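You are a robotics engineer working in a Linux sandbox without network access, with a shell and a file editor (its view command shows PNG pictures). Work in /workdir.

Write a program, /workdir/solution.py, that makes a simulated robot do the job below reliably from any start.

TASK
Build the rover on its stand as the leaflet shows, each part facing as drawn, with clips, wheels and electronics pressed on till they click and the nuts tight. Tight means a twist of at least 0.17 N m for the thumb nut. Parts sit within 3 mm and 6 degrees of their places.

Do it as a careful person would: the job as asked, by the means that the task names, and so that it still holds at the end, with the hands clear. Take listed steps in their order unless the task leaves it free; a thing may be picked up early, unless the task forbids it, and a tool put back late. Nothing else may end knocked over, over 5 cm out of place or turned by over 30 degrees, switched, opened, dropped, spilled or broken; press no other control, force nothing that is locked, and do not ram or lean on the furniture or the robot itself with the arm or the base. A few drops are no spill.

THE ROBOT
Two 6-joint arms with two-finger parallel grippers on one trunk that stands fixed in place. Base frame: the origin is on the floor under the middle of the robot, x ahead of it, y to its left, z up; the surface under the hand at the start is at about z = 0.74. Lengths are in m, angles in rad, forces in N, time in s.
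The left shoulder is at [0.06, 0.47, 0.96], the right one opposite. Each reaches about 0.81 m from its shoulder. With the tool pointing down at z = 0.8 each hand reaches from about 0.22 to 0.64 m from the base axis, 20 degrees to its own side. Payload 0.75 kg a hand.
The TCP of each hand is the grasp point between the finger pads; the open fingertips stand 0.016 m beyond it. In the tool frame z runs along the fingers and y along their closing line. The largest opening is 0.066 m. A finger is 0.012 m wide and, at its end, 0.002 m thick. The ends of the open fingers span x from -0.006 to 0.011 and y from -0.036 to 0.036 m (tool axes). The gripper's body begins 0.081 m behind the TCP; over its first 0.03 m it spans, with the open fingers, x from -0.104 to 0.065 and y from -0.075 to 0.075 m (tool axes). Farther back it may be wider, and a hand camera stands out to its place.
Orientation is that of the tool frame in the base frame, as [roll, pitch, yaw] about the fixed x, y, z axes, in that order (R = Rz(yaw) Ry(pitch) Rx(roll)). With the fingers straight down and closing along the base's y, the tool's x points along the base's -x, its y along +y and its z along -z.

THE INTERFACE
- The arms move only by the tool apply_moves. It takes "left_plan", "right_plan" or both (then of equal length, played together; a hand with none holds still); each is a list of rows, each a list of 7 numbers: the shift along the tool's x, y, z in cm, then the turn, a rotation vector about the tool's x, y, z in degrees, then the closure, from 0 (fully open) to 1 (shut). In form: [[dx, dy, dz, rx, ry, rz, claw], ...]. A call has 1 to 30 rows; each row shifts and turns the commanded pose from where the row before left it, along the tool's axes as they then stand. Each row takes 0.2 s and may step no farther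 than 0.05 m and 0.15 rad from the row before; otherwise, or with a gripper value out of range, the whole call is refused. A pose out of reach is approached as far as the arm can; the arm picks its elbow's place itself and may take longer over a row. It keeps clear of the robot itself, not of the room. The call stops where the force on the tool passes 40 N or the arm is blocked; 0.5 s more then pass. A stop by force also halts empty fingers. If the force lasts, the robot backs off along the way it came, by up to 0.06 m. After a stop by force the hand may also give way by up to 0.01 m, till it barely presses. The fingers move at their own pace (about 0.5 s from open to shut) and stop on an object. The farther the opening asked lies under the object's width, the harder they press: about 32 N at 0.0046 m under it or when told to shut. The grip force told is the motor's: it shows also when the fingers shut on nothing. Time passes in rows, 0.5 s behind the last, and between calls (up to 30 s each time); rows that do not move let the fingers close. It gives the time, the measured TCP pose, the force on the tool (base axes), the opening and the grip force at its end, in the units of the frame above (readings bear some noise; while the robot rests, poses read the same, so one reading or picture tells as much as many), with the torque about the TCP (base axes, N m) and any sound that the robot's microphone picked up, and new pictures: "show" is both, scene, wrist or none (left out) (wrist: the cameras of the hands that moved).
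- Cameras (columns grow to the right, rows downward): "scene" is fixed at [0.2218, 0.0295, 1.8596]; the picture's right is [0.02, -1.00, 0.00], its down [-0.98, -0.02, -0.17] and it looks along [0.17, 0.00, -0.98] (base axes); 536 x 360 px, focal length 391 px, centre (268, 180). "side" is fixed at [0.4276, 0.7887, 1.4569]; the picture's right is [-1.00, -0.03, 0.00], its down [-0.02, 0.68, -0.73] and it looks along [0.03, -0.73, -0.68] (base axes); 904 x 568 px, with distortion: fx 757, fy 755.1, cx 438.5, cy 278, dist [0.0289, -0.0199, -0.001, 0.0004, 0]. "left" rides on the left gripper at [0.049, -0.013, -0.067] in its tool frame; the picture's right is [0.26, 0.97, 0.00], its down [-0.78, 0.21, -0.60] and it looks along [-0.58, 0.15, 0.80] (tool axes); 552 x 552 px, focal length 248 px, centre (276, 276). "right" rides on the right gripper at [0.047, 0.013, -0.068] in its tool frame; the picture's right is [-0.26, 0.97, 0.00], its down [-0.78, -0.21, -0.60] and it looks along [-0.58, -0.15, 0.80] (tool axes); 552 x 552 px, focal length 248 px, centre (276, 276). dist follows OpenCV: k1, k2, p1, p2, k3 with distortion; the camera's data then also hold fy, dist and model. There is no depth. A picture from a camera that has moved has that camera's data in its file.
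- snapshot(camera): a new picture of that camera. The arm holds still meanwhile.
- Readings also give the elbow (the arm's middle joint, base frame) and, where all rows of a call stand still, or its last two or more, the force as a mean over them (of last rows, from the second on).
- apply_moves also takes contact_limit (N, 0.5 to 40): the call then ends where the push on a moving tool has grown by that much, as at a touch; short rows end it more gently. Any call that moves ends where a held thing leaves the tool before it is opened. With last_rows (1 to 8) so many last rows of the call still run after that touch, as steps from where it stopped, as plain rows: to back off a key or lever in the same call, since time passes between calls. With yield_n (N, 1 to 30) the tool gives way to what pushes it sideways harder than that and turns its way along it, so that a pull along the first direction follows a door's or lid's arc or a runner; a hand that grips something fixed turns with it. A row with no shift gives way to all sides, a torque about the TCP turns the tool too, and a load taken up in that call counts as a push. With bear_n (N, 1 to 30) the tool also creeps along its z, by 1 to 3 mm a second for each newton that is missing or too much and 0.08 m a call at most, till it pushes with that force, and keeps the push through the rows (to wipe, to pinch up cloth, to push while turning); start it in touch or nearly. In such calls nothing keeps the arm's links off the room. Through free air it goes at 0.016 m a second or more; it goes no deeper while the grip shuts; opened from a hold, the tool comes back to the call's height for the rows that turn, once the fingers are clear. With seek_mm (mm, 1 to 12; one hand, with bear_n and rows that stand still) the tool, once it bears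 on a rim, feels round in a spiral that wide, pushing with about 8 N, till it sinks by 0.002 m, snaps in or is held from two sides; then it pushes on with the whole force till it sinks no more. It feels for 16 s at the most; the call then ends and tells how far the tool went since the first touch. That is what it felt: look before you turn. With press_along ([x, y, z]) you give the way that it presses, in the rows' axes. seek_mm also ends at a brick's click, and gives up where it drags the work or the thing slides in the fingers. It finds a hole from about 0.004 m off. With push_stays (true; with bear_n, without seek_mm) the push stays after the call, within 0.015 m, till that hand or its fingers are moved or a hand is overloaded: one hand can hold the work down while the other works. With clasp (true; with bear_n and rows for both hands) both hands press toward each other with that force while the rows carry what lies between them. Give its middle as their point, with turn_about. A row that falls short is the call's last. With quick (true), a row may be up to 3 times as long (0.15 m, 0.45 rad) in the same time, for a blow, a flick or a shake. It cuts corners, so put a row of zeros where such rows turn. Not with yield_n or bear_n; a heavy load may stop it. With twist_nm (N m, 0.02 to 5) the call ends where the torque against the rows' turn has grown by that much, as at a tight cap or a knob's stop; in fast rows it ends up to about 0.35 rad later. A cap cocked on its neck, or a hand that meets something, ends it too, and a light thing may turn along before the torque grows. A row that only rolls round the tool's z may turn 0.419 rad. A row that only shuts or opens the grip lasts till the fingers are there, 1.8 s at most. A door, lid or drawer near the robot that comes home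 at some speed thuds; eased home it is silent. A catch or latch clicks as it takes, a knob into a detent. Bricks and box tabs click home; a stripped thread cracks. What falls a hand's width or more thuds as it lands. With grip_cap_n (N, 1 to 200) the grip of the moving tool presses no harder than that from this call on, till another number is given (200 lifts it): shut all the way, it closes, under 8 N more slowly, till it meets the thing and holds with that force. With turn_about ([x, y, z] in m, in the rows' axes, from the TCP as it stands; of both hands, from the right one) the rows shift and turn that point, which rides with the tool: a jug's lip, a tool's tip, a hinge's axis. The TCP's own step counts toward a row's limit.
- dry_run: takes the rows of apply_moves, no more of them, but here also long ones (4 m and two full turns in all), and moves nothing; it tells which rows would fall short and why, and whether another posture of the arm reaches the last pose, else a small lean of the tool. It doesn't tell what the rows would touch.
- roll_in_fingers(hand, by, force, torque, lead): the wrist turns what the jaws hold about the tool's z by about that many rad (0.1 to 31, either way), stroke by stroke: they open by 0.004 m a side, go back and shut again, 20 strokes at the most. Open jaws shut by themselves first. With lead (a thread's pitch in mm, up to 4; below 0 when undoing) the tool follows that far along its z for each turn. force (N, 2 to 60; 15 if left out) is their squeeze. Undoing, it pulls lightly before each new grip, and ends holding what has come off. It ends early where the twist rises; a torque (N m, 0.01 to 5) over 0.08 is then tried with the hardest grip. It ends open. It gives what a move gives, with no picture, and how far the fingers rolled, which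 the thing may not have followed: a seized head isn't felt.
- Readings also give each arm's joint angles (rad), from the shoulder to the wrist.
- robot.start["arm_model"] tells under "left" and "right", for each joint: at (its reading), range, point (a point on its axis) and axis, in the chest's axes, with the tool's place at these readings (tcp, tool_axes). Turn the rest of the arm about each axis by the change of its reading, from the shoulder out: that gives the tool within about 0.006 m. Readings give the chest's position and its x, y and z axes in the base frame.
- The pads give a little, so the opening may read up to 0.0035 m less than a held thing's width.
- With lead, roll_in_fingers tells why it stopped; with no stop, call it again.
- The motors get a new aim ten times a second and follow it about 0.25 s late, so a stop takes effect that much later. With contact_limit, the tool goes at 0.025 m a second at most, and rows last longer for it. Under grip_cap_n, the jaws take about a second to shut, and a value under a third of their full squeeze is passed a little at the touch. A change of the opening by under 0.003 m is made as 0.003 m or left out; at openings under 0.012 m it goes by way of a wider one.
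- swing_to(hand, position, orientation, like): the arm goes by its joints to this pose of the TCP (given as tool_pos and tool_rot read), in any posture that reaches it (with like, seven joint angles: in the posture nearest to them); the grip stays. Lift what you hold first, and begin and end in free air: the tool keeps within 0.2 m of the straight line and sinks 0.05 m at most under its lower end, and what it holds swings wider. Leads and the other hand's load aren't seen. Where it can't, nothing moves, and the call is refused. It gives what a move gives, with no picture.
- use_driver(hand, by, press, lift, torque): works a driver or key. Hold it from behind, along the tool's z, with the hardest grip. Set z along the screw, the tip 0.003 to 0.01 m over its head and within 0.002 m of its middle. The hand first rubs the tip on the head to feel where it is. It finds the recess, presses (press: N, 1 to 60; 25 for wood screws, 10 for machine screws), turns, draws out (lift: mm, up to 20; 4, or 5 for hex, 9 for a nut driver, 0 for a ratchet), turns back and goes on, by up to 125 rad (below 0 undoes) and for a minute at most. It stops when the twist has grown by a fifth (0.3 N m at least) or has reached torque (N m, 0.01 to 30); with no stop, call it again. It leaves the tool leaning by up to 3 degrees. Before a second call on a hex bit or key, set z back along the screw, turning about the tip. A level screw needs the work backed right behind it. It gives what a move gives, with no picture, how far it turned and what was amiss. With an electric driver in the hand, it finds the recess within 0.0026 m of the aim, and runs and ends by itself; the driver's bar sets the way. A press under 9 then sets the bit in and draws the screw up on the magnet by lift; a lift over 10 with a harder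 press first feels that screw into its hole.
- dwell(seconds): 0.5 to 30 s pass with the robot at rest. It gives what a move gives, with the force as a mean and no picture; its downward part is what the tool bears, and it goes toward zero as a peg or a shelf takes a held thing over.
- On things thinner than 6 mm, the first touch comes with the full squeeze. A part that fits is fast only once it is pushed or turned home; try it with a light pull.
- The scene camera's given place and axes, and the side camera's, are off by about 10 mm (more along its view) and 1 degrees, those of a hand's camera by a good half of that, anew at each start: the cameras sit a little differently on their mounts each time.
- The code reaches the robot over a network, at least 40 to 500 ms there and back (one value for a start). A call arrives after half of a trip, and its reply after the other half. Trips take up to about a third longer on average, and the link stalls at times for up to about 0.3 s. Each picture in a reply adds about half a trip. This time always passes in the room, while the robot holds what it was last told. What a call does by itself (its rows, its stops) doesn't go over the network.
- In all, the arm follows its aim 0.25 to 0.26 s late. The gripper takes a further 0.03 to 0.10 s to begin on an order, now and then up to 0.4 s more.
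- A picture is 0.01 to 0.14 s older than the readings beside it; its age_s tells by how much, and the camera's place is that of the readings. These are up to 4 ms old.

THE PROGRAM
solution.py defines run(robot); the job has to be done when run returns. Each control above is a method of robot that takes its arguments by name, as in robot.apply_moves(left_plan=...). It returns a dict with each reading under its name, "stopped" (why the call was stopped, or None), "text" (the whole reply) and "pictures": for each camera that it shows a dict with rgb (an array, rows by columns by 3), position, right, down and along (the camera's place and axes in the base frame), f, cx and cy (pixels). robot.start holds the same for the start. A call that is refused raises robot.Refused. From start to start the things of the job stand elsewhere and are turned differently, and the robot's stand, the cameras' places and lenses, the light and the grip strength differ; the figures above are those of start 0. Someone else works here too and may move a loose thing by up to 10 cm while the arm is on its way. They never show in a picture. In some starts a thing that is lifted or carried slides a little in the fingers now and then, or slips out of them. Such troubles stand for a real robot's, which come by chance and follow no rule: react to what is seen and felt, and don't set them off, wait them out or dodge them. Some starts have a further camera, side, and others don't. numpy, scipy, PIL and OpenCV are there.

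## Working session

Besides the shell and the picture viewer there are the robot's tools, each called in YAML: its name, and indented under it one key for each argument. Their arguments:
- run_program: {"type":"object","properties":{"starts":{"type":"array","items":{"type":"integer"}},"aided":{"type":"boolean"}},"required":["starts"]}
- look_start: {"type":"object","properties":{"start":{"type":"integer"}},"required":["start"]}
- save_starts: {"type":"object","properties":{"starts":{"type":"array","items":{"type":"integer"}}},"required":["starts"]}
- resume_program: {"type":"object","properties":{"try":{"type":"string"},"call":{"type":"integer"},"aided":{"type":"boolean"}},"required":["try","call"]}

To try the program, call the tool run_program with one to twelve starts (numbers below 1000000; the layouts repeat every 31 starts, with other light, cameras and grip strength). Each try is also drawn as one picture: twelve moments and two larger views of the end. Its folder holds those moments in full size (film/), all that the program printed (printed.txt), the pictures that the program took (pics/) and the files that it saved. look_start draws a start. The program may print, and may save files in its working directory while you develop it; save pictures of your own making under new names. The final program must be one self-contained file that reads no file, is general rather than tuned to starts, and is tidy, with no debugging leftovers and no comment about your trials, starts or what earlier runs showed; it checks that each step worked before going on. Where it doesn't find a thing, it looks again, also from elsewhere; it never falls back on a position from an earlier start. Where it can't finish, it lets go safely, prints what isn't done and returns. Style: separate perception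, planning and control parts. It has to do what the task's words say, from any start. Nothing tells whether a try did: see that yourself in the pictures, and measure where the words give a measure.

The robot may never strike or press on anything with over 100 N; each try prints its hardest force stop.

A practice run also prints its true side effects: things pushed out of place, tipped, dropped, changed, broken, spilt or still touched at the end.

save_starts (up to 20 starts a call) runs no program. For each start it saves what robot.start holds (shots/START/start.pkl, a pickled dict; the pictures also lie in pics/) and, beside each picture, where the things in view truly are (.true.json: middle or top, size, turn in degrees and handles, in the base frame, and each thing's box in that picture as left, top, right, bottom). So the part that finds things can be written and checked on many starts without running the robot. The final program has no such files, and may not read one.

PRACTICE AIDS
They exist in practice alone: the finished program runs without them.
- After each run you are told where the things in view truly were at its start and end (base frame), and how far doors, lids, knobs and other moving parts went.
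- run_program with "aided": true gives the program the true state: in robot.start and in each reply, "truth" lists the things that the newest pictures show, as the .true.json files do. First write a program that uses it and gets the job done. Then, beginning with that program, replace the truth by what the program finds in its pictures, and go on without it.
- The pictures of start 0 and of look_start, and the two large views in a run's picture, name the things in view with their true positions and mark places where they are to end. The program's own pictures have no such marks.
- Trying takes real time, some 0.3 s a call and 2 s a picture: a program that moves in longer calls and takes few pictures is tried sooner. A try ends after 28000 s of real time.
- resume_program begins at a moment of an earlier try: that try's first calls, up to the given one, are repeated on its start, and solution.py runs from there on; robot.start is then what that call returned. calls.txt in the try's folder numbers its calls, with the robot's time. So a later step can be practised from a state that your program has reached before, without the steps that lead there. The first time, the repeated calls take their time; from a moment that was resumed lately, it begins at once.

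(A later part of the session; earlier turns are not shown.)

```bash
cd /workdir; cat src/j_build.py src/h_job.py
```

```text
class Builder(Handler):
    """Works through the leaflet."""

    def __init__(self, robot):
        super().__init__(robot)
        self.seats = [seat for step in assembly_steps() for seat in step]
        self.cleared, self.prepared, self.retired = set(), False, False

    def host_pose(self, kind):
        """Where a host is, or where it will be."""
        seated = [part for part in self.world.of(kind) if not part.loose()]
        seat = next((seat for seat in self.seats if seat.kind is kind), None)
        return seated[0].T if seated else self.host_pose(seat.host) @ seat.T

    def goals(self, seats):
        return [Stop(self.host_pose(seat.host), seat) for seat in seats]

    def filled(self, seat):
        return any(part.seat is seat and part.fast for part in self.world.parts)

    def open_seats(self, kind):
        return [seat for seat in self.seats if seat.kind is kind and not self.filled(seat)]

    def holder(self):
        return next((arm for arm in self.arms if arm.held), None)

    def put_aside(self, part, keep_out=(), depth=0):
        """Moves a part to a free place from which it can later go to its seat."""
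        goals = self.goals(self.open_seats(part.kind))
        _, visits = plan_transfers(self.world, self.arms, part, goals, aside=True, keep_out=keep_out)
        if not visits:
            raise Trouble(f"no way to put the {part.kind.name} aside")
        if self.make_way(part, visits[:2], keep_out, depth + 1):
            self.take(visits[0], part)
            self.park(visits[1])

    def make_way(self, part, visits, keep_out=(), depth=0):
        """True if nothing is in the way of the visits; otherwise it puts one thing aside."""
        blockers = [blocker for visit in visits for blocker in visit.blockers if blocker is not part]
        if blockers and depth > 2:
            raise Trouble("too many things are in the way")
        if blockers:
            self.put_aside(blockers[0], [*keep_out, *(thing for visit in visits for thing in visit.space(part.kind))], depth)
        return not blockers

    def endangered(self, part):
        """Whether a loose part lies where the rover is to be, or where it will be out of the hands' reach in its turn."""
        kinds, stand = [seat.kind for seat in self.seats], self.world.of(STAND)[0]
        earlier = self.seats[:kinds.index(part.kind)]
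        if not earlier or norm(part.middle() - stand.middle()) > 260:
            return False
        if clearance(part.solid(), Thing(rover_shadow(len(earlier) >= kinds.index(WHEEL)), stand.T)) < 8:
            return True
        fixed = [thing for thing in self.world.obstacles() if thing.part is None or not thing.part.loose()]
        rover = [Thing(seat.kind.body, self.host_pose(seat.host) @ seat.T) for seat in earlier if not self.filled(seat)]
        return grasp_cost(self.arms, part, fixed + rover) > grasp_cost(self.arms, part, fixed) + 4

    def clear_stand(self):
        """True if no loose part is endangered by the rover; otherwise it puts one aside."""
        for part in self.world.parts:
            if part.loose() and part not in self.cleared:
                if self.endangered(part):
                    self.put_aside(part)
                    return False
                self.cleared.add(part)
        return True

    def choose(self, seat):
        """The part that is easiest to bring to a seat, and the visits for that. One that sits there amiss comes first."""
        if not self.candidates(seat):
            self.take_stock([seat.kind])
        best, goals = (np.inf, [], None), self.goals([seat])
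        for part in sorted(self.candidates(seat), key=lambda part: part.middle()[1] * np.sign(seat.T[0, 3])):
            if best[0] > 2 * Transfers.TRANSFER:
                best = min(best, (*plan_transfers(self.world, self.arms, part, goals), part), key=lambda entry: entry[0])
        if not best[1]:
            raise Trouble(f"no {seat.kind.name} can be brought to its seat")
        return best[2], best[1]

    def candidates(self, seat):
        parts = self.world.of(seat.kind)
        return [part for part in parts if part.seat is seat] or [part for part in parts if part.loose()]

    def put(self, visit):
        if visit.stop.seat:
            self.mount(visit)
        else:
            self.park(visit)

    def go_on_with(self, arm, seat):
        """Finds a new way for a part that is still in a hand."""
        load, due = arm.held, arm.held.kind is seat.kind
        goals = self.goals([seat] if due else self.open_seats(load.kind))
        visits = [] if load.absences else plan_transfers(self.world, self.arms, load, goals, arm, load.refused or not due)[1]
        if visits and not visits[0].blockers:
            self.put(visits[0])
        else:
            self.unload(arm)

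    def advance(self, seat):
        """Makes one transfer toward filling a seat."""
        if self.holder():
            return self.go_on_with(self.holder(), seat)
        self.update_map()
        for part in self.world.parts:
            if part.seat is seat and seat.fix == "screw":
                return self.screw(part)
        if self.clear_stand():
            part, visits = self.choose(seat)
            if self.make_way(part, visits):
                if visits[1].stop.seat and part.kind in (CHASSIS, DECK) and part.loose():
                    self.rehearse(visits[1])
                self.take(visits[0], part)
                self.put(visits[1])

    def recover(self):
        """Gets the empty hands clear after a trouble, and looks for a part that has left the fingers."""
        for arm in self.arms:
            dropped = arm.held is not None and not arm.gripping()
            if arm.lost:
                arm.relax()
            if dropped:
                arm.held = None
            if arm.held is None and arm.closure == 1:
                arm.set_opening(arm.opening + 10)
                arm.glide(pose(30 * EZ) @ arm.tool())
                arm.set_opening(max(arm.opening, 35))
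            if dropped:
                self.search_around(apply(arm.tool(), PAD))

    def persist(self, step, done, patience):
        """Repeats a step till it has done its work, recovering from so many troubles. Returns whether it has."""
        troubled = False
        for _ in range(patience + 20):
            if done() or patience < 0:
                break
            try:
                if troubled:
                    self.recover()
                troubled = False
                step()
            except (Trouble, self.robot.Refused) as trouble:
                print(f"Trouble: {trouble}")
                note("TROUBLE", trouble)  #D
                troubled, patience = True, patience - 1
            if not troubled: checkpoint(self)  #D
        return done()

    def fill(self, seat):
        return self.persist(lambda: self.advance(seat), lambda: self.filled(seat), 8)

    def prepare(self):
        """Calibrates the arms and maps the table. A nut may lie hidden under the deck till that is taken away."""
        if not self.world.sightings:
            self.get_bearings()
        self.take_stock(KIT, (0, 1))
        self.take_stock(set(KIT) - {NUT}, (2,))
        self.prepared = True

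    def retire(self):
        """Lays down what a hand still holds, and takes both hands away from the table."""
        self.recover()
        if self.holder():
            self.unload(self.holder())
        for arm in self.arms:
            self.go(arm, arm.home)
        self.retired = True

    def work(self):
        """Builds the rover as far as it can, and tells what is not done."""
        if self.persist(self.prepare, lambda: self.prepared, 3):
            all(self.fill(seat) for seat in self.seats)
        self.persist(self.retire, lambda: self.retired, 2)
        undone = [seat.kind.name for seat in self.seats if not self.filled(seat)]
        print("Not done: " + ", ".join(undone) if undone else "The rover is built.")


def run(robot):
    Builder(robot).work()


# ======================================================================================
# The job
# ======================================================================================

class Station:
    """Both arms and their map: looking and getting about."""

    def __init__(self, robot):
        self.robot = robot
        self.arms = [Arm(robot, hand) for hand in HANDS]
        self.world = World([arm.calibration for arm in self.arms])

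    def router(self, arm):
        return Router(arm.chain, arm.bodies(), Room(self.world.obstacles()))

    def go(self, arm, q, **options):
        """Takes an arm to a posture by a free way, after sending the other one home."""
        for other in self.arms:
            if other is not arm and np.abs(other.posture() - other.home).max() > 0.2 and q is not arm.home:
                self.go(other, other.home)
        legs = self.router(arm).route(arm.posture(), q)
        if legs is None:
            raise Trouble("no free way")
        if not arm.travel(legs, **options):
            raise Trouble("the arm was stopped on its way")

    def view(self, arm, target, distance, direction=-EZ, roll=None):
        """A picture of a point from about that far and that direction, or None if there is no such place."""
        router = self.router(arm)
        for q in viewpoints(arm.chain, arm.calibration.mount(), target, distance, direction, arm.posture(), roll)[:60]:
            if router.margin([q], 25) >= 25:
                self.go(arm, q, still=2, show="wrist")
                return arm.picture()
        return None

    def look(self, arm, focus=None, thorough=False):
        """Updates what the hand holds and where the arm is from a new picture. Returns it and the parts' qualities."""
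        picture = arm.picture()
        if arm.held:
            arm.held.absences = (arm.held.absences + 1) * (arm.held.follow(picture, self.world.parts) < 0.22)
            if arm.held.absences: note_look(self, arm, picture, focus); note("LOAD UNSEEN")  #D
            if not arm.gripping() or arm.held.absences > 1:
                raise Trouble(f"the {arm.held.kind.name} has slipped")
        qualities = self.world.observe(picture, focus, thorough)
        note_look(self, arm, picture, focus)  #D
        return picture, qualities

    def get_bearings(self):
        """Finds the leaflet and the stand in the fixed cameras, and calibrates both arms on the stand."""
        for arm in self.arms:
            arm.swing(arm.home)
        cameras = [name for name in ("scene", "side") if name in self.robot.start["pictures"]]
        pictures = [Picture(self.robot.snapshot(camera=name)["pictures"][name]) for name in cameras]
        leaflet = Part(LEAFLET, max(map(find_leaflet, pictures), key=lambda entry: entry[0])[1])
        stand = Part(STAND, max((find_stand(p, [leaflet]) for p in pictures), key=lambda entry: entry[0])[1])
        note("leaflet", leaflet.T[:3, 3], "stand", stand.T[:3, 3])  #D
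        self.world.parts += [leaflet, stand]
        self.world.table = np.vstack([stand.middle(), apply(leaflet.T, [(0, -200, 0), (0, 200, 0)])])
        for arm in self.arms:
            outward = unit((stand.middle() - arm.chain.shoulder) * [1, 1, 0])
            aside = np.cross(EZ, outward)
            views = [(260, 0.3, 0, 0), (230, 0.4, 0.5, 1.3), (230, 0.4, -0.5, -1.3), (230, 1.0, 0, 0), (220, 0.7, 0, 2.6)]
            pictures = [self.view(arm, stand.middle(), distance, unit(out * outward + side * aside - EZ), roll)
                        for distance, out, side, roll in views]
            pictures = [picture for picture in pictures if picture]
            arm.calibration.find_fingers(pictures)
            for picture in pictures:
                picture.screen()
                quality = follow_up(picture, stand, 80, [leaflet])
                note("stand view", round(quality, 2), gap(picture.T, arm.calibration.camera(picture.reading)))  #D
                if quality > 0.4:
                    self.world.register(picture, 2, [stand])
                    self.world.adjust(5)

    def survey(self, round_number):
        """Pictures of the whole table; later rounds look from nearer and from other sides."""
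        xs, ys, distance = ((290, 450, 600, 720), (70, 270, 470), 290)
        if round_number:
            xs, ys, distance = ((270, 400, 530, 660), (30 + 40 * round_number, 220, 380, 540), 215)
        pictures = []
        for arm in self.arms[::-1]:
            side = np.sign(arm.chain.shoulder[1])
            for row, y in enumerate(ys):
                for x in xs[::(-1) ** row]:
                    direction = unit([0.35 * bool(round_number), (0, 0.35, -0.35)[round_number] * side, -1])
                    pictures.append(self.view(arm, np.array([x, y * side, TABLE_Z]), distance, direction))
        return [picture for picture in pictures if picture]

    def missing(self):
        """How many parts of each kind are not on the map."""
        counts = {kind: count - len(self.world.of(kind)) - sum(arm.holds(kind) for arm in self.arms)
                  for kind, count in KIT.items()}
        return {kind: count for kind, count in counts.items() if count > 0}

    def wanted(self):
        """What to look for, and how many of each: the missing parts and holders, the large ones first."""
        wanted = [*self.missing().items(), *((kind, 1) for kind in HOLDERS if not self.world.of(kind))]
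        return sorted(wanted, key=lambda entry: -entry[0].shape.radius)

    def take_stock(self, needed, rounds=(0, 1, 2)):
        """Looks over the table till all parts of the needed kinds are on the map."""
        for round_number in rounds:
            if not set(needed) & set(self.missing()):
                return
            finder = Finder(self.world, self.survey(round_number))
            finder.tighten(reach=6)
            for kind, count in self.wanted():
                if finder.find(kind, count) and kind in (CHASSIS, DECK, MOTOR):
                    finder.tighten()
            finder.tighten()

    def nearest_arm(self, point):
        return min(self.arms, key=lambda arm: norm(point - arm.chain.shoulder) + 500 * bool(arm.held))

    def search_around(self, spot, doubted=None):
        """Looks around a place from several sides, and enters what is missing from the map there."""
        arm, target = self.nearest_arm(spot), np.array([*spot[:2], TABLE_Z])
        outward = unit((target - arm.chain.shoulder) * [1, 1, 0])
        shifts = [70 * rot(a * DEG * EZ) @ outward for a in (0, 120, 240)]
        pictures = [self.view(arm, target + shift, 225, unit(0.45 * outward - shift / 200 - EZ)) for shift in shifts]
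        finder = Finder(self.world, [picture for picture in pictures + [self.view(arm, target, 180)] if picture])
        finder.tighten()
        if doubted and doubted.absences:
            self.world.remove(doubted)
        for kind, count in self.wanted():
            finder.find(kind, count)
        finder.tighten()

    def update_map(self):
        """Finds again the parts that are not fast and that pictures no longer show in their places."""
        for part in list(self.world.parts):
            if part.kind in KIT and not part.fast and part.absences >= 3:
                self.search_around(part.middle(), part)
```

```bash
cd /workdir; cat src/g_control.py src/b_models.py
```

```text
# ======================================================================================
# Control: one arm
# ======================================================================================

class Trouble(Exception):
    """A step did not go as planned."""


class Arm:
    """Moves one arm by its joints, allowing for their give and friction. Poses and postures are true ones."""

    STIFFNESS = np.array([45.0, 250, 230, 12, 115, 12])
    SAG = np.array([0, 2.85, 2.0, 0, 4.0, 0]) / 1000
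    FRICTION = np.array([2.0, 3.5, 3.0, 1.0, 1.0, 2.0]) / 1000
    LOAD_FRICTION = np.array([0, 1.35, 0.2, 0, 0, 0]) / 1000
    DEADBAND = np.array([0.25, 0.5, 0.5, 1.0, 1.0, 2.0]) / 1000

    def __init__(self, robot, hand):
        self.robot, self.hand, side = robot, hand, 1 if hand == "left" else -1
        self.signs = np.array([-side, 1, 1, -side, 1, -side])
        self.chain = Chain((60, 470 * side, 960))
        self.home = np.array([0.35 * side, -0.5, 2.2, 0, 1.4, 0])
        self.closure, self.bias, self.held, self.sounds = 0.0, np.eye(4), None, ""
        self.read(robot.start)
        mount = inv(self.chain.tool(self.reading)) @ Picture(robot.start["pictures"][hand]).T
        self.calibration = Calibration(self.chain, mount)
        self.restart(self.reading, True)

    def restart(self, command, lost):
        """Takes a posture for the robot's own aim. lost: whether that is only a guess."""
        self.aim, self.command, self.told, self.lost = self.reading, command, self.chain.tool(command), lost

    def read(self, reply):
        """Takes over a reply's readings; the tool's pose sharpens the joint angles."""
        q = np.array(reply[self.hand + "_joint angles"])[[0, 1, 3, 4, 5, 6]] * self.signs
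        told = pose(np.array(reply[self.hand + "_tool_pos"]) * 1000,
                    Rotation.from_euler("xyz", reply[self.hand + "_tool_rot"]).as_matrix())
        origins, axes, _, T = self.chain.links(q)
        weights = np.repeat([1 / 0.08, 1 / 0.001], 3)
        slope = carried_along(T[:3, 3], origins, axes).T * weights[:, None]
        self.reading = q + np.linalg.solve(slope.T @ slope + np.eye(6) / 0.001 ** 2, slope.T @ (gap(T, told) * weights))
        self.opening = reply[self.hand + "_width"] * 1000
        self.force = np.array(reply.get(self.hand + "_mean force") or reply[self.hand + "_ft_force"])
        self.reply, self.sounds = reply, self.sounds + str(reply.get("heard") or "")
        if reply.get('heard'): note('HEARD', reply['heard'])  #D

    def posture(self):
        return self.calibration.true(self.reading)

    def tool(self):
        return self.chain.tool(self.posture())

    def clicked(self):
        """Whether the last thing heard was a part snapping in, and not one popping off."""
        return self.sounds.rfind("snap") > self.sounds.rfind("pop")

    def gripping(self):
        """Whether the fingers are shut on something."""
        return self.closure == 1 and self.opening > 2.5

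    def lead(self, q, way):
        """How far the command has to lie beyond a posture that is reached in this direction."""
        torque = self.chain.links(q)[2]
        drag = way * (self.FRICTION + self.LOAD_FRICTION * np.abs(torque))
        return drag - self.SAG * torque

    def swing(self, command):
        """Sets the robot's own aim outright. Only in free air."""
        T = self.chain.tool(command)
        self.read(self.robot.swing_to(hand=self.hand, position=(T[:3, 3] / 1000).tolist(),
                                      orientation=Rotation.from_matrix(T[:3, :3]).as_euler("xyz").tolist(),
                                      like=np.insert(command * self.signs, 2, 0).tolist()))
        self.restart(command, False)

    def spaced(self, commands):
        """Commanded postures, with more between them where a row would be too long."""
        spaced, last = [], self.command
        for command in commands:
            for count in itertools.count(1):
                postures = last + (command - last) * np.linspace(0, 1, count + 1)[:, None]
                poses = self.chain.tool(postures)
                steps = np.array([gap(np.eye(4), inv(a) @ b) for a, b in zip(poses, poses[1:])])
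                if np.linalg.norm(steps[:, :3], axis=1).max() < 48 and np.linalg.norm(steps[:, 3:], axis=1).max() < 0.145:
                    break
            spaced, last = spaced + list(postures[1:]), command
        return spaced

    def row(self, command):
        """The next row, toward a commanded posture. Rows count to two decimals; the rest goes into later ones."""
        step = gap(np.eye(4), inv(self.told) @ self.chain.tool(command))
        shift, turn = np.round(step[:3] / 10, 2), np.round(step[3:] / DEG, 2)
        self.command, self.told = command, self.told @ pose(shift * 10, rot(turn * DEG))
        return [float(value) for value in (*shift, *turn, self.closure)]

    def send(self, commands, **options):
        """Plays commanded postures. Returns False if the robot stopped or fell short."""
        commands = self.spaced(commands)
        while commands:
            count = 30 if len(commands) > 34 else len(commands) if len(commands) <= 30 else len(commands) - 5
            rows, commands = [self.row(command) for command in commands[:count]], commands[count:]
            reply = self.robot.apply_moves(**{self.hand + "_plan": rows}, **({} if commands else options))
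            self.read(reply)
            if reply["stopped"] or "out of reach" in reply["text"] or "would meet" in reply["text"]:
                note("STOPPED", self.hand, reply["stopped"] or reply["text"][:300].replace("\n", " "))  #D
                self.restart(self.reading, True)
                return False
        return True

    def follow(self, path, still=0, push=None, **options):
        """Goes through postures, a row for each; at the end it may give a push (N) with the fingertips."""
        command, commands = self.command, []
        for goal in self.calibration.reading(np.array(path)):
            way = np.where(np.abs(goal - self.aim) > self.DEADBAND, np.sign(goal - self.aim), 0)
            self.aim = np.where(way, goal, self.aim)
            low, high = self.aim + self.lead(self.aim, -1), self.aim + self.lead(self.aim, 1)
            command = np.where(way < 0, low, np.where(way > 0, high, np.clip(command, low, high)))
            commands.append(command)
        if push is not None:
            origins, axes, _, T = self.chain.links(self.aim)
            torque = carried_along(apply(T, FINGERTIP), origins, axes)[:, :3] @ push / 1000
            commands += [command + share * torque / self.STIFFNESS for share in (0.35, 0.7, 1, 1, 1, 1, 0.5, 0)]
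        return self.send(commands + commands[-1:] * still, **options)

    def paced(self, leg, speed):
        """Postures along a leg, a row apart, that start and end gently. Speed: mm a row."""
        leg = np.array(leg)
        fine = np.vstack([leg[:1]] + [sweep(a, b, 40)[1:] for a, b in zip(leg, leg[1:])])
        poses = self.chain.tool(fine)
        steps = np.array([gap(a, b) for a, b in zip(poses, poses[1:])])
        lengths = np.maximum(np.linalg.norm(steps[:, :3], axis=1) / speed, np.linalg.norm(steps[:, 3:], axis=1) / 0.14)
        marks = np.r_[0, np.cumsum(np.maximum(lengths, np.abs(np.diff(fine, axis=0)).max(1) / 0.2) + 1e-9)]
        count = int(np.ceil(marks[-1] + 1.5))
        pace = np.minimum(1, 0.25 + 0.4 * np.minimum(np.arange(count), np.arange(count)[::-1]))
        at = np.cumsum(pace) / pace.sum() * marks[-1]
        return [np.array([np.interp(mark, marks, column) for column in fine.T]) for mark in at]

    def travel(self, legs, **options):
        if self.lost:
            with contextlib.suppress(self.robot.Refused):
                self.swing(self.reading + self.lead(self.reading, 0))
        self.bias = np.eye(4)
        return self.follow([q for leg in legs for q in self.paced(leg, 40)], **options)

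    def glide(self, *poses, step=4.0, turn=0.05, still=2, **options):
        """Moves the tool straight from one nearby pose to the next, by about a step a row."""
        if not self.follow(self.line(poses, step, turn), still, **options):
            raise Trouble("the arm was stopped")

    def wind(self, poses, twist_nm):
        """Turns the tool through nearby poses. Returns whether the twist rose by so much that it ended there."""
        if self.follow(self.line(poses, 4.0, 0.15), twist_nm=twist_nm):
            return False
        if "torque grew" not in str(self.reply["stopped"]):
            raise Trouble("the arm was stopped")
        self.relax()
        return True

    def line(self, poses, step, turn):
        first = self.calibration.true(self.aim)
        stops, path = [self.chain.tool(first)] + [self.bias @ T for T in poses], []
        for start, end in zip(stops, stops[1:]):
            miss = gap(start, end)
            count = int(max(norm(miss[:3]) / step, norm(miss[3:]) / turn)) + 1
            path += [blend(start, end, share) for share in np.linspace(0, 1, count + 1)[1:]]
        q = self.chain.solve(np.array(path))
        q[:, [3, 5]] = np.unwrap(np.vstack([first, q])[:, [3, 5]], axis=0)[1:]
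        return np.clip(q, self.chain.LOW - 0.01, self.chain.HIGH + 0.01)

    def learn(self, point):
        """Allows from now on for how far the tool, at one of its points, fell short of its aim."""
        wanted = inv(self.bias) @ self.chain.tool(self.calibration.true(self.aim)) @ pose(point)
        miss = gap(self.tool() @ pose(point), wanted)
        self.bias = twist(miss * np.repeat([0.65, 0.5], 3), wanted[:3, 3]) @ self.bias

    def close_in(self, T, point, way, distances, **options):
        """Nears a pose in short steps through free air, each of which corrects the next."""
        for distance in distances:
            self.glide(pose(-way * distance) @ T, **(options if distance == distances[-1] else {}))
            self.learn(point)

    def relax(self):
        """Takes back any push."""
        self.aim = self.reading
        self.send([self.reading + self.lead(self.reading, 0)] * 2)

    def set_opening(self, opening, **options):
        self.closure = float(np.clip(1 - opening / OPENING, 0, 1))
        self.send([self.command] * 2, **options)
        note("opening", opening, round(self.opening, 1), self.reply[self.hand + "_gripper_force"])  #D

    def picture(self):
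        """The picture that came with the last move, or a new one."""
        data = (self.reply.get("pictures") or {}).get(self.hand) if self.reply is not self.robot.start else None
        if data is None:
            self.send([self.command] * 2, show="wrist")
            data = self.reply["pictures"].get(self.hand) or self.robot.snapshot(camera=self.hand)["pictures"][self.hand]
        self.reply = {**self.reply, "pictures": None}
        return WristPicture(data, self.calibration, self.reading, self.opening, self.held is not None)

    def holds(self, kind):
        return self.held is not None and self.held.kind is kind

    def bodies(self):
        """The gripper and its load, in the tool's frame."""
        gripper = Thing(gripper_shape(self.hand, round(self.opening)), np.eye(4))
        return [gripper] + ([Thing(self.held.body, self.held.T)] if self.held else [])
# ======================================================================================
# Models of the kit. The rover's frame: x across, y to the rear, z up from the chassis plate.
# ======================================================================================

SIDES = (-1, 1)
POSTS = [(43, 73.5), (-43, 73.5), (38, -71.5), (-38, -71.5)]
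STAND_HEIGHT, PLATE = 40.0, 4.0
THREAD_LEAD, THREAD_TURN = 0.8 / (2 * np.pi), 37.0
SEATED_TWIST, TIGHT_TWIST = 0.15, 0.25


def mark(radius, z, at=(0, 0)):
    """The mouth of a hole in a level face."""
    return rod(radius, (z, z + 0.05), at, sides=12), "hole"


def stand_pieces():
    top = STAND_HEIGHT
    pieces = [(box((-27, 27), (-45.5, 74.5), (0, top)), "wood"), (box((-45, 45), (-35.5, 64.5), (0, 3.5)), "white")]
    pieces += [(lathe([(r, top), (r, top + 9.5), (r - 1.4, top + 13)], (0, y), sides=12), "metal")
               for r, y in ((2.4, 2.5), (3.9, 62.5))]
    return pieces + [mark(3.1, 3.5, (37 * k, y)) for k in SIDES for y in (-25.5, 54.5)]


def chassis_pieces():
    pieces = [(slab(52.5, 83.5, 9, (-PLATE, 0)), "blue"), mark(2.3, 0, (0, 2.5)), mark(3.95, 0, (0, 62.5)),
              (rod(8, (-21, -PLATE), (0, -68)), "other")]
    for at in POSTS:
        pieces += [(rod(2.2, (0, 45.6), at, sides=12), "blue"),
                   (lathe([(2.47, 45.6), (2.47, 60.7), (1.5, 62.2)], at, sides=12), "metal")]
    for k in SIDES:
        walls = [((36, 38.6), (-60.1, -14.9), 8.5), ((22.3, 36), (-60.1, -57.5), 8.5), ((22.3, 36), (-17.5, -14.9), 8.5),
                 ((28.8, 49.3), (-11.9, -9.5), 7.2), ((28.8, 49.3), (61.5, 63.9), 7.2)]
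        walls += [(x, y, 7.2) for x in ((26.4, 28.8), (49.3, 51.7)) for y in ((-11.9, 13.6), (31.3, 63.9))]
        pieces += [(box(k * np.array(x), y, (0, height)), "blue") for x, y, height in walls]
    return pieces


def deck_pieces():
    pieces = [(slab(52.5, 83.5, 9, (-PLATE, 0)), "white"), (box((-22, 22), (-13.5, -3.5), (18, 27.6)), "black"),
              (rod(9, (0, 8.4), (0, -37.5)), "black"), mark(4.26, 8.4, (0, -37.5)),
              (box((-10.9, 10.9), (-74.4, -64.4), (0, 9.8)), "black"),
              (box((-6.2, 6.2), (-70.7, -68.1), (9.8, 9.85)), "hole")]
    pieces += [mark(2.9, 0, at) for at in POSTS]
    for k in SIDES:
        pieces += [(box((14 * k, 22 * k), (-13.5, -3.5), (0, 18)), "black")]
        for y in (16.5, 72.5):
            pieces += [(rod(3.5, (0, 4.8), (21 * k, y), sides=12), "metal"),
                       (lathe([(1.5, 4.8), (1.5, 9.4), (0.75, 10.9)], (21 * k, y), sides=8), "metal")]
    return pieces


def battery_pieces():
    return [(slab(35, 19, 4.3, (0, 20.4)), "green"), (box((-25, 25), (-13, 13), (20.4, 20.6)), "white")]


def motor_pieces():
    return [(box((-9.6, 9.6), (-12.8, 34.5), (-11, 11)), "yellow"), (rod(10.1, (-31.2, -12.8), axis="y"), "metal"),
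            (rod(10.1, (-35, -31.2), axis="y"), "black"),
            (lathe([(2.56, 9.6), (2.56, 25), (1.6, 27)], (23.6, 0), "x", 12), "white")]


def clip_pieces():
    depth = (-7.6, 7.6)
    legs = [(np.vstack([box((9.9 * k, 13.3 * k), depth, (-15.2, 4.4)), box((11.1 * k, 13.3 * k), depth, (-17.6,))]), "red")
            for k in SIDES]
    return legs + [(box((-13.3, 13.3), depth, (4.4, 8.4)), "red"), (box((-6, 6), depth, (8.4, 18)), "red")]


def wheel_pieces():
    """The axle lies along x; the spoked side faces +x."""
    return [(lathe([(30.2, -12.7), (32.5, -9.2), (32.5, 9.2), (30.2, 12.7)], axis="x", sides=32), "black"),
            (rod(24.3, (-12.8, 12.8), axis="x", sides=24), "yellow"), (rod(3, (-12.85, -12.8), axis="x"), "hole")]


def spacer_pieces():
    return [(rod(6, (-21, 21)), "metal"), mark(3.2, 21), mark(3.2, -21.05)]


def nut_pieces():
    return [(rod(12, (4, 13), sides=24), "brass"), (rod(7, (0, 4)), "brass"), mark(2.75, 13), mark(2.75, -0.05)]


def board_pieces():
    pieces = [(slab(26.7, 34, 3.3, (0, 1.6)), "green"), (box((-7.1, 7.1), (19.9, 34), (1.6, 12)), "white"),
              (box((-6.9, 6.9), (-8.9, 4.9), (1.6, 2.8)), "hole")]
    for k in SIDES:
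        pieces += [(box((21.5 * k, 26.6 * k), (-22, 22), (1.6, 10.1)), "black")]
        pieces += [mark(1.9, 1.6, (21 * k, y)) for y in (-28, 28)]
    return pieces


def sensor_pieces():
    blade = np.vstack([box((-6, 6), (-1.1, 1.1), (0, -6.5)), box((-5.3, 5.3), (-0.4, 0.4), (-8,))])
    pieces = [(box((-22.5, 22.5), (-0.8, 0.6), (5, 26)), "blue"), (box((-14, 14), (0.6, 1.9), (10, 21)), "black"),
              (box((-8, 8), (-2.1, 2.1), (0, 5)), "black"), (blade, "brass")]
    return pieces + [(rod(8, (-13, -0.8), (12.8 * k, 15.5), "y"), "metal") for k in SIDES]


def beacon_pieces():
    return [(rod(10.65, (0, 9)), "black"), (lathe([(10.25, 9), (10.25, 21), (8.15, 26)]), "orange"),
            (lathe([(2.6, -8), (3.7, -7), (3.7, 0)], sides=12), "black")]


def leaflet_pieces():
    sheet = box((0, 1.5), (-210, 210), (0, 297)) @ rot(30 * DEG * EY).T
    return [(sheet, "white")]


def peg_plate_pieces():
    pegs = [(rod(2, (8, 20), (25 * i, 28 * j), sides=8), "wood") for i in SIDES for j in SIDES]
    return pegs + [(box((-40, 40), (-45, 45), (0, 8)), "wood")]


def deck_rest_pieces():
    bars = [(box((-45, 45), (38 * k, 50 * k), (0, 12)), "wood") for k in SIDES]
    return bars + [(box((-6, 6), (-38, 38), (0, 4.5)), "wood")]


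def socket_block_pieces():
    boxes = [((-45, -11), (-17, 17), (0, 12)), ((-11, 11), (-17, 17), (0, 6)), ((11, 45), (-17, 17), (0, 12)),
             ((11, 45), (-14, -7.5), (12, 18.5))]
    return [(box(*spans), "wood") for spans in boxes]


class Kind:
    """A sort of part: its shape, the ways it can lie and the places where it can be pinched.

    clues: material, least and most area and height over the table of patches that give it away.
    downs: own directions that point down when it lies on the table, the usual ones first.
    pinches: middle, closing direction, width and cost of each pair of faces that the fingers can take.
    axle: its axis, if it is round; halves: axes about which half a turn changes nothing.
    perches: heights of its origin at which it may be found upright on a holder; cradle: the box of the first one.
    leans: by the number of a way to lie, a turn (own axes) with which it may be let go and still sinks into it.
    """

    def __init__(self, name, pieces, clues=(), downs=(-EZ,), pinches=(), axle=None, halves=(), perches=(), cradle=None,
                 leans=()):
        self.name, self.clues, self.pinches, self.axle, self.leans = name, clues, pinches, axle, dict(leans)
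        self.shape, self.body = Shape(pieces, 2.0), Shape([piece for piece in pieces if piece[1] != "hole"], 4.0)
        self.flips = [np.eye(4)] + [spin(np.pi * axis) for axis in halves]
        spins = [np.eye(4)] if axle is None else [spin(k * 15 * DEG * axle) for k in range(24)]
        self.symmetries = np.array([flip @ turn for flip in self.flips for turn in spins])
        self.rests = [self.resting(unit(down)) for down in downs]
        self.perches = [pose((0, 0, TABLE_Z + height)) for height in perches]
        self.cradle = cradle and Shape([(box(*cradle), "wood")], 8)

    def resting(self, down):
        """The pose, over the base's origin, in which it lies on the table on its face in this direction."""
        planes = ConvexHull(self.body.corners).equations
        centre = self.body.centre if self.axle is None else self.axle * (self.axle @ self.body.centre)
        face = planes[np.argmax(planes[:, :3] @ down / -(planes[:, :3] @ centre + planes[:, 3]))]
        R = turn_onto(face[:3], -EZ)
        return pose([*-(R @ centre)[:2], TABLE_Z - face[3]], R)

    def grounded(self, T):
        """A pose raised or lowered till it just touches the table."""
        return pose((0, 0, TABLE_Z - apply(T, self.body.corners)[:, 2].min())) @ T

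    def headings(self, T, count):
        """A level pose turned to so many headings, or to one if that makes no difference."""
        upright = self.axle is not None and abs(T[2, :3] @ self.axle) > 0.9
        return [spin(2 * np.pi * k / count * EZ) @ T for k in range(1 if upright else count)]

    def stances(self):
        """The poses, over the base's origin, in which it may be found."""
        count = int(np.clip(self.shape.radius * 0.7, 18, 60))
        return [T for level in self.perches[:1] + self.rests for T in self.headings(level, count)]

    def nearest(self, T, wanted):
        """Of all poses that look just like T, the one turned most like another."""
        poses = [T @ flip for flip in self.flips]
        if self.axle is not None:
            poses = [pose(P[:3, 3], turn_onto(wanted[:3, :3] @ self.axle, P[:3, :3] @ self.axle) @ wanted[:3, :3])
                     for P in poses]
        return max(poses, key=lambda P: (P[:3, :3] * wanted[:3, :3]).sum())

    def settled(self, T, levels=None):
        """The pose nearest to T in which it lies on the table or a holder, or as in one of the given poses."""
        options = []
        for rest, flip in itertools.product(levels or self.rests + self.perches, self.flips):
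            up = (rest @ flip)[2, :3]
            if self.axle is not None:
                lengthwise = up @ self.axle
                across = unit(T[2, :3] - self.axle * (T[2, :3] @ self.axle) + 1e-9 * EY)
                up = lengthwise * self.axle + np.sqrt(max(0.0, 1 - lengthwise ** 2)) * across
            options.append((norm([rest[2, 3] - T[2, 3], *100 * (up - T[2, :3])]), rest[2, 3], up))
        _, height, up = min(options, key=lambda option: option[0])
        return pose([*T[:2, 3], height], turn_onto(T[:3, :3] @ up, EZ) @ T[:3, :3])


STAND = Kind("stand", stand_pieces())
LEAFLET = Kind("leaflet", leaflet_pieces(), downs=[], perches=[0])
PEG_PLATE = Kind("peg plate", peg_plate_pieces(), [("wood", 2500, 12000, 8)], halves=[EZ])
DECK_REST = Kind("deck rest", deck_rest_pieces(), [("wood", 1200, 6000, 10)], halves=[EZ])
SOCKET_BLOCK = Kind("socket block", socket_block_pieces(), [("wood", 1200, 6000, 10)])
CHASSIS = Kind("chassis", chassis_pieces(), [("blue", 4000, 35000, 25)], perches=[23.7], cradle=((-45, 45), (-55, 75), (0, 18)),
               pinches=[((0, 2, 5), EX, 57.6, 0), ((0, 2, 6.6), EX, 57.6, 0.5)])
DECK = Kind("upper deck", deck_pieces(), [("black", 200, 3000, 25)], perches=[16], cradle=((-45, 45), (-55, 55), (0, 11)),
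            pinches=[((0, -8.5, 22), EY, 10, 0.3), ((0, -8.5, 19), EX, 44, 0)])
BATTERY = Kind("battery", battery_pieces(), [("green", 300, 5500, 15)], halves=[EZ],
               pinches=[((0, 0, 11), EY, 38, 0)] + [((x, 0, 15), EY, 38, 0.03 * abs(x)) for x in (-20, -10, 10, 20)])
MOTOR = Kind("motor", motor_pieces(), [("yellow", 400, 4000, 14)], [-EZ, EZ, -EX],
             [((0, -4, z), EX, 19.2, 0) for z in (-3, 3)] + [((0, -4, 0), EZ, 22, 0.2)])
CLIP = Kind("clip", clip_pieces(), [("red", 120, 2000, 9)], [EY, -EZ, EX], halves=[EZ],
            pinches=[((0, 0, 3), EX, 26.6, 0), ((0, 0, 14), EX, 12, 0.4), ((0, 0, 11), EY, 15.2, 0.2)]
            + [((0, 2 * k, 11.2), EZ, 13.6, 1.5) for k in SIDES])
WHEEL = Kind("wheel", wheel_pieces(), [("black", 650, 8500, 38)], [-EZ, EX, -EX],
             [((0, 0, 20), EX, 25.6, 0), ((0, 0, 26), EX, 25.6, 0.2)], axle=EX, perches=[36], cradle=((-21, 21), (-30, 30), (0, 11)))
SPACER = Kind("spacer", spacer_pieces(), [("hole", 3, 70, 42), ("hole", 3, 70, 50), ("metal", 200, 1000, 7)], [-EZ, EX],
              [((0, 0, 12), EX, 12, 0), ((0, 0, 17), EX, 12, 0.5), ((0, 0, 0), EX, 12, 0.3)], axle=EZ, halves=[EX], perches=[29, 24.7])
NUT = Kind("thumb nut", nut_pieces(), [("hole", 3, 60, 13), ("brass", 100, 1150, 9)], [-EZ, EZ],
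           [((0, 0, 8.5), EX, 24, 0)], axle=EZ)
BOARD = Kind("board", board_pieces(), [("green", 500, 7000, 3)],
             pinches=[((0, 0, 7), EX, 53.3, 0), ((0, 0, 8.6), EX, 53.3, 0.3)] + [((0, 14 * k, 8.3), EX, 53.3, 0.7) for k in SIDES])
SENSOR = Kind("sensor", sensor_pieces(), [("blue", 100, 3000, 12)], [-EY, EY, (0, -0.4, 1)],
              [((0, -6, 15.5), EX, 41.6, 0), ((0, -2.5, 15.5), EX, 45, 0.3)]
              + [((17 * k, -2, 15.5), EZ, 21, 2) for k in SIDES], leans={1: -25 * DEG * EX})
BEACON = Kind("beacon", beacon_pieces(), [("orange", 110, 1500, 12)], [EX, EZ], [((0, 0, 11), EX, 20.8, 0)], axle=EZ)

HOLDERS = [PEG_PLATE, SOCKET_BLOCK, DECK_REST]
KIT = {CHASSIS: 1, DECK: 1, WHEEL: 2, BATTERY: 1, MOTOR: 2, BOARD: 1, CLIP: 2, BEACON: 1, SENSOR: 1, NUT: 4, SPACER: 4}


class Seat:
    """A part's place on the rover.

    host: the kind that carries it; T: its pose in the host's frame; way: the direction in which it goes on.
    depth: how far it goes from the first touch; tips: its points that touch first.
    fix: how it is made fast: "drop", "click" or "screw"; slack: how far short it may be before that.
    lean: the sideways share of a push that keeps the rover from tipping over the stand's edge.
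    failures: the tool's poses with which a part would not go in.
    """

    def __init__(self, kind, host, T, depth, tips, fix="drop", slack=2.5, way=-EZ, lean=0):
        self.kind, self.host, self.T, self.depth, self.way, self.lean = kind, host, T, depth, way, lean
        self.tips, self.fix, self.slack, self.failures = np.array(tips, float), fix, slack, []


def assembly_steps():
    """The leaflet's steps, each a list of seats."""
    return [
        [Seat(CHASSIS, STAND, pose((0, 0, STAND_HEIGHT + PLATE)), 13, [(0, 2.5, -PLATE), (0, 62.5, -PLATE)])],
        [Seat(BATTERY, CHASSIS, pose((0, -37.5, 0)), 8.5, box((-33, 33), (-17, 17), (0,)))],
        [Seat(MOTOR, CHASSIS, pose((39.05 * k, 26, 11), rot((k - 1) * np.pi / 2 * EY)), 7.2,
              [(0, -35, -11 * k), (0, 34.5, -11 * k)]) for k in SIDES],
        [Seat(CLIP, CHASSIS, pose((39.05 * k, 22.45, 17.6)), 22, box((-11, 11), (0,), (-17.6,)), "click", 4,
              lean=-0.3 * k * EX) for k in SIDES],
        [Seat(WHEEL, CHASSIS, pose((67.3 * k, 49.6, 11), rot((k - 1) * np.pi / 2 * EZ)), 11.6, [(-12.8, 0, 0)],
              "click", 4, -k * EX) for k in SIDES],
        [Seat(SPACER, CHASSIS, pose((*at, 21)), 62.2, [(0, 0, -21)], slack=10) for at in POSTS],
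        [Seat(DECK, CHASSIS, pose((0, 0, 46)), 20.2, [(*at, -PLATE) for at in POSTS])],
        [Seat(NUT, CHASSIS, pose((*at, 46)), 16.2, [(0, 0, 0)], "screw", 6) for at in POSTS],
        [Seat(BOARD, DECK, pose((0, 44.5, 4.8)), 6.1, box((-21, 21), (-28, 28), (0,)), "click", 4)],
        [Seat(BEACON, DECK, pose((0, -37.5, 8.4)), 8, [(0, 0, -8)], "click", 4)],
        [Seat(SENSOR, DECK, pose((0, -69.4, 9.8)), 8, box((-6, 6), (0,), (-8,)), "click", 4, lean=0.42 * EY)]]


def rover_shadow(wheels):
    """The space under and around the rover, in the stand's frame, with or without that of its wheels."""
    boxes = [box((-53, 53), (-84, 84), (0, 110))] + [box((-100, 100), (15, 84), (0, 90))] * wheels
    return Shape([(corners, "other") for corners in boxes], 8)
```

```bash
cd /workdir; cat tmp/lg.sh; cat tmp/lk.py; for s in 35 51; do echo == $s; grep -a MEASURE runs/038_start$s/log.txt | cut -c1-160; done
```

```text
#!/bin/bash
# lg.sh RUN [from] [to] : the log without perception chatter
f=$(ls -d /workdir/runs/$(printf %03d $1)_*${4:-}|head -1)/log.txt
grep -vE "\] (observe|load|opening|examine|found|stand view|fingers|spoked)" $f | awk -v a=${2:-0} -v b=${3:-99999} '{n=substr($1,2)+0; if($1!~/^\[[0-9]/ || (n>=a&&n<=b)) print}' | sed -E 's/ [0-9]+s cpu[0-9]+\]/]/; s/  +/ /g' | cut -c1-220
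# lk.py RUN CALL[,CALL..] [x0,y0,x1,y1,scale,cols] : pictures of a run with the model's edges
exec(open('/workdir/dev/lib.py').read())
run=glob.glob('/workdir/runs/%03d_*'%int(sys.argv[1]))[0];calls=[int(c) for c in sys.argv[2].split(',')]
x0,y0,x1,y1,sc,cols=eval(sys.argv[3]) if len(sys.argv)>3 else (0,0,552,552,1,3)
plain=len(sys.argv)>4
tape={t[0]:t for t in read_tape(run+'/tape.pkl')};ims=[]
for c in calls:
    pics=unpack(tape[c][3]).get('pictures')
    if not pics: print('no picture',c);continue
    data=list(pics.values())[0];im=cv2.resize(data['rgb'][y0:y1,x0:x1,::-1],None,fx=sc,fy=sc,interpolation=cv2.INTER_CUBIC)
    f=f'{run}/looks/{c}.pkl'
    if os.path.exists(f) and not plain:
        T,ff,cen,hand,op,mount,things,held=load_state(f);p=Picture(data);p.T=T
        fing=Thing(finger_shape(op),T@inv(mount))
        for k,t in enumerate(things+[fing]):
            o=Outline(p,t,things+[fing])
            for q in (p.project(o.points())+.5-[x0,y0])*sc-.5:
                cv2.circle(im,tuple((q*16).astype(int)),9,(255,0,255) if t is fing else (0,255,255) if held and k==len(things)-1 else (0,255,0),-1,cv2.LINE_AA,4)
    cv2.putText(im,str(c),(5,20),0,0.7,(0,0,255),2);ims.append(im)
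if os.path.exists('/workdir/tmp/a.png'): os.remove('/workdir/tmp/a.png')
while len(ims)%cols and len(ims)>cols: ims.append(0*ims[0])
cv2.imwrite('/workdir/tmp/a.png',np.vstack([np.hstack(ims[k:k+cols]) for k in range(0,len(ims),cols)]))
== 35
[1234 3258s cpu173] MEASURE chassis [ 0.  0. 44.] 0.51 [-0.47  0.55 -0.03 -0.17  0.17 -0.08]
[1234 3258s cpu173] MEASURE battery [  0.  -37.5   0. ] 0.5 [-0.2   0.48 -0.22 -0.91 -0.41  0.29]
[1234 3258s cpu173] MEASURE motor [-39.05  26.    11.  ] 0.5 [-0.74 -0.29 -0.6  -3.63 -1.49 -0.3 ]
[1234 3258s cpu174] MEASURE motor [39.05 26.   11.  ] 0.46 [-0.41 -0.63  1.54 -1.7  -0.76  1.54]
[1234 3258s cpu174] MEASURE clip [-39.05  22.45  17.6 ] 0.32 [ 0.35 -0.65  0.96 -0.15 -1.19 -1.4 ]
[1234 3258s cpu174] MEASURE clip [39.05 22.45 17.6 ] 0.45 [ 0.26 -0.25  1.32  1.91  0.96 -2.06]
[1234 3258s cpu174] MEASURE wheel [-67.3  49.6  11. ] 0.58 [-0.49 -0.28 -0.47 -0.   -1.07 -0.02]
[1234 3258s cpu174] MEASURE wheel [67.3 49.6 11. ] 0.59 [ 0.48 -0.09 -0.38  0.    0.88  0.35]
[1234 3258s cpu174] MEASURE spacer [43.  73.5 21. ] 0.0 [ 0.   -0.01  0.    0.01 -0.   -0.  ]
[1234 3258s cpu174] MEASURE spacer [-43.   73.5  21. ] 0.69 [ 0.41 -0.11 -0.    0.51  0.82  0.  ]
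[1234 3258s cpu174] MEASURE spacer [ 38.  -71.5  21. ] 0.66 [ 0.02 -0.01 -0.2   0.11  0.12 -0.  ]
[1234 3258s cpu174] MEASURE spacer [-38.  -71.5  21. ] 0.36 [-0.48 -0.41  0.29 -0.04 -0.05  0.  ]
[1234 3258s cpu175] MEASURE upper deck [ 0.  0. 46.] 0.65 [ 0.27 -0.43 -0.02  0.14  0.04 -0.19]
[1234 3258s cpu175] MEASURE thumb nut [43.  73.5 46. ] 0.69 [ 0.07 -0.27 -0.13 -1.53  1.02  0.  ]
[1234 3258s cpu175] MEASURE thumb nut [-43.   73.5  46. ] 0.64 [ 0.05  0.62 -0.58 -0.68  0.13 -0.  ]
[1234 3258s cpu175] MEASURE thumb nut [ 38.  -71.5  46. ] 0.69 [-0.08 -0.09 -0.36  0.12 -0.81 -0.  ]
[1234 3258s cpu175] MEASURE thumb nut [-38.  -71.5  46. ] 0.55 [-0.06 -0.25 -1.24  0.88  0.08  0.  ]
[1234 3258s cpu175] MEASURE board [ 0.  44.5  4.8] 0.57 [ 0.06 -0.16  0.12  0.09 -0.15 -0.15]
[1234 3258s cpu175] MEASURE beacon [  0.  -37.5   8.4] 0.65 [-0.3   0.01  0.48  0.68  0.74  0.  ]
[1234 3258s cpu176] MEASURE sensor [  0.  -69.4   9.8] 0.62 [-0.2   0.04 -0.17  0.7  -0.21  0.8 ]
== 51
[1186 3210s cpu207] MEASURE chassis [ 0.  0. 44.] 0.47 [-0.23  0.57  0.14  0.12 -0.16 -0.29]
[1186 3210s cpu207] MEASURE battery [  0.  -37.5   0. ] 0.49 [-0.01  0.18  0.34 -0.72  0.21 -0.63]
[1186 3210s cpu207] MEASURE motor [-39.05  26.    11.  ] 0.37 [-0.03 -0.97  1.76 -2.39  0.86 -2.2 ]
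[1186 3210s cpu207] MEASURE motor [39.05 26.   11.  ] 0.54 [ 0.8   0.22 -0.29 -3.09  1.79  0.17]
[1186 3210s cpu207] MEASURE clip [-39.05  22.45  17.6 ] 0.43 [-0.36  0.04  0.68  0.64 -1.01  2.2 ]
[1186 3210s cpu207] MEASURE clip [39.05 22.45 17.6 ] 0.36 [-0.29  0.17  0.34  0.87  0.38  0.8 ]
[1186 3210s cpu207] MEASURE wheel [-67.3  49.6  11. ] 0.65 [-1.25 -0.43 -0.75  0.   -2.13  0.46]
[1186 3210s cpu207] MEASURE wheel [67.3 49.6 11. ] 0.58 [ 0.22  0.2  -0.57  0.    1.52  0.46]
[1186 3210s cpu208] MEASURE spacer [43.  73.5 21. ] 0.57 [-0.48  0.01 -0.    0.63 -0.97  0.  ]
[1186 3210s cpu208] MEASURE spacer [-43.   73.5  21. ] 0.75 [-0.28  0.14 -0.   -0.05 -0.12  0.  ]
[1186 3210s cpu208] MEASURE spacer [ 38.  -71.5  21. ] 0.54 [-0.05  0.41 -0.13 -0.01 -0.08  0.  ]
[1186 3210s cpu208] MEASURE spacer [-38.  -71.5  21. ] 0.3 [ 1.23  0.13  0.5   0.41 -1.15 -0.  ]
[1186 3210s cpu208] MEASURE upper deck [ 0.  0. 46.] 0.65 [-0.54  0.42 -0.12 -0.    0.03  0.23]
[1186 3210s cpu208] MEASURE thumb nut [43.  73.5 46. ] 0.65 [-0.1  -0.25 -0.25 -0.99 -0.4  -0.  ]
[1186 3210s cpu208] MEASURE thumb nut [-43.   73.5  46. ] 0.76 [-0.72 -0.13 -0.23 -0.37  0.41 -0.  ]
[1186 3210s cpu208] MEASURE thumb nut [ 38.  -71.5  46. ] 0.74 [-0.55 -0.62 -1.22 -0.15 -0.28  0.  ]
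[1186 3210s cpu208] MEASURE thumb nut [-38.  -71.5  46. ] 0.67 [-0.3  -0.   -0.27  0.44 -0.2   0.  ]
[1186 3210s cpu209] MEASURE board [ 0.  44.5  4.8] 0.56 [-0.31 -0.01  0.1  -0.18  0.01 -0.12]
[1186 3210s cpu209] MEASURE beacon [  0.  -37.5   8.4] 0.64 [ 0.12  0.26  0.58  0.17 -0.82  0.  ]
[1186 3210s cpu209] MEASURE sensor [  0.  -69.4   9.8] 0.43 [-0.07 -0.31  0.25  0.34  0.02 -0.12]
```

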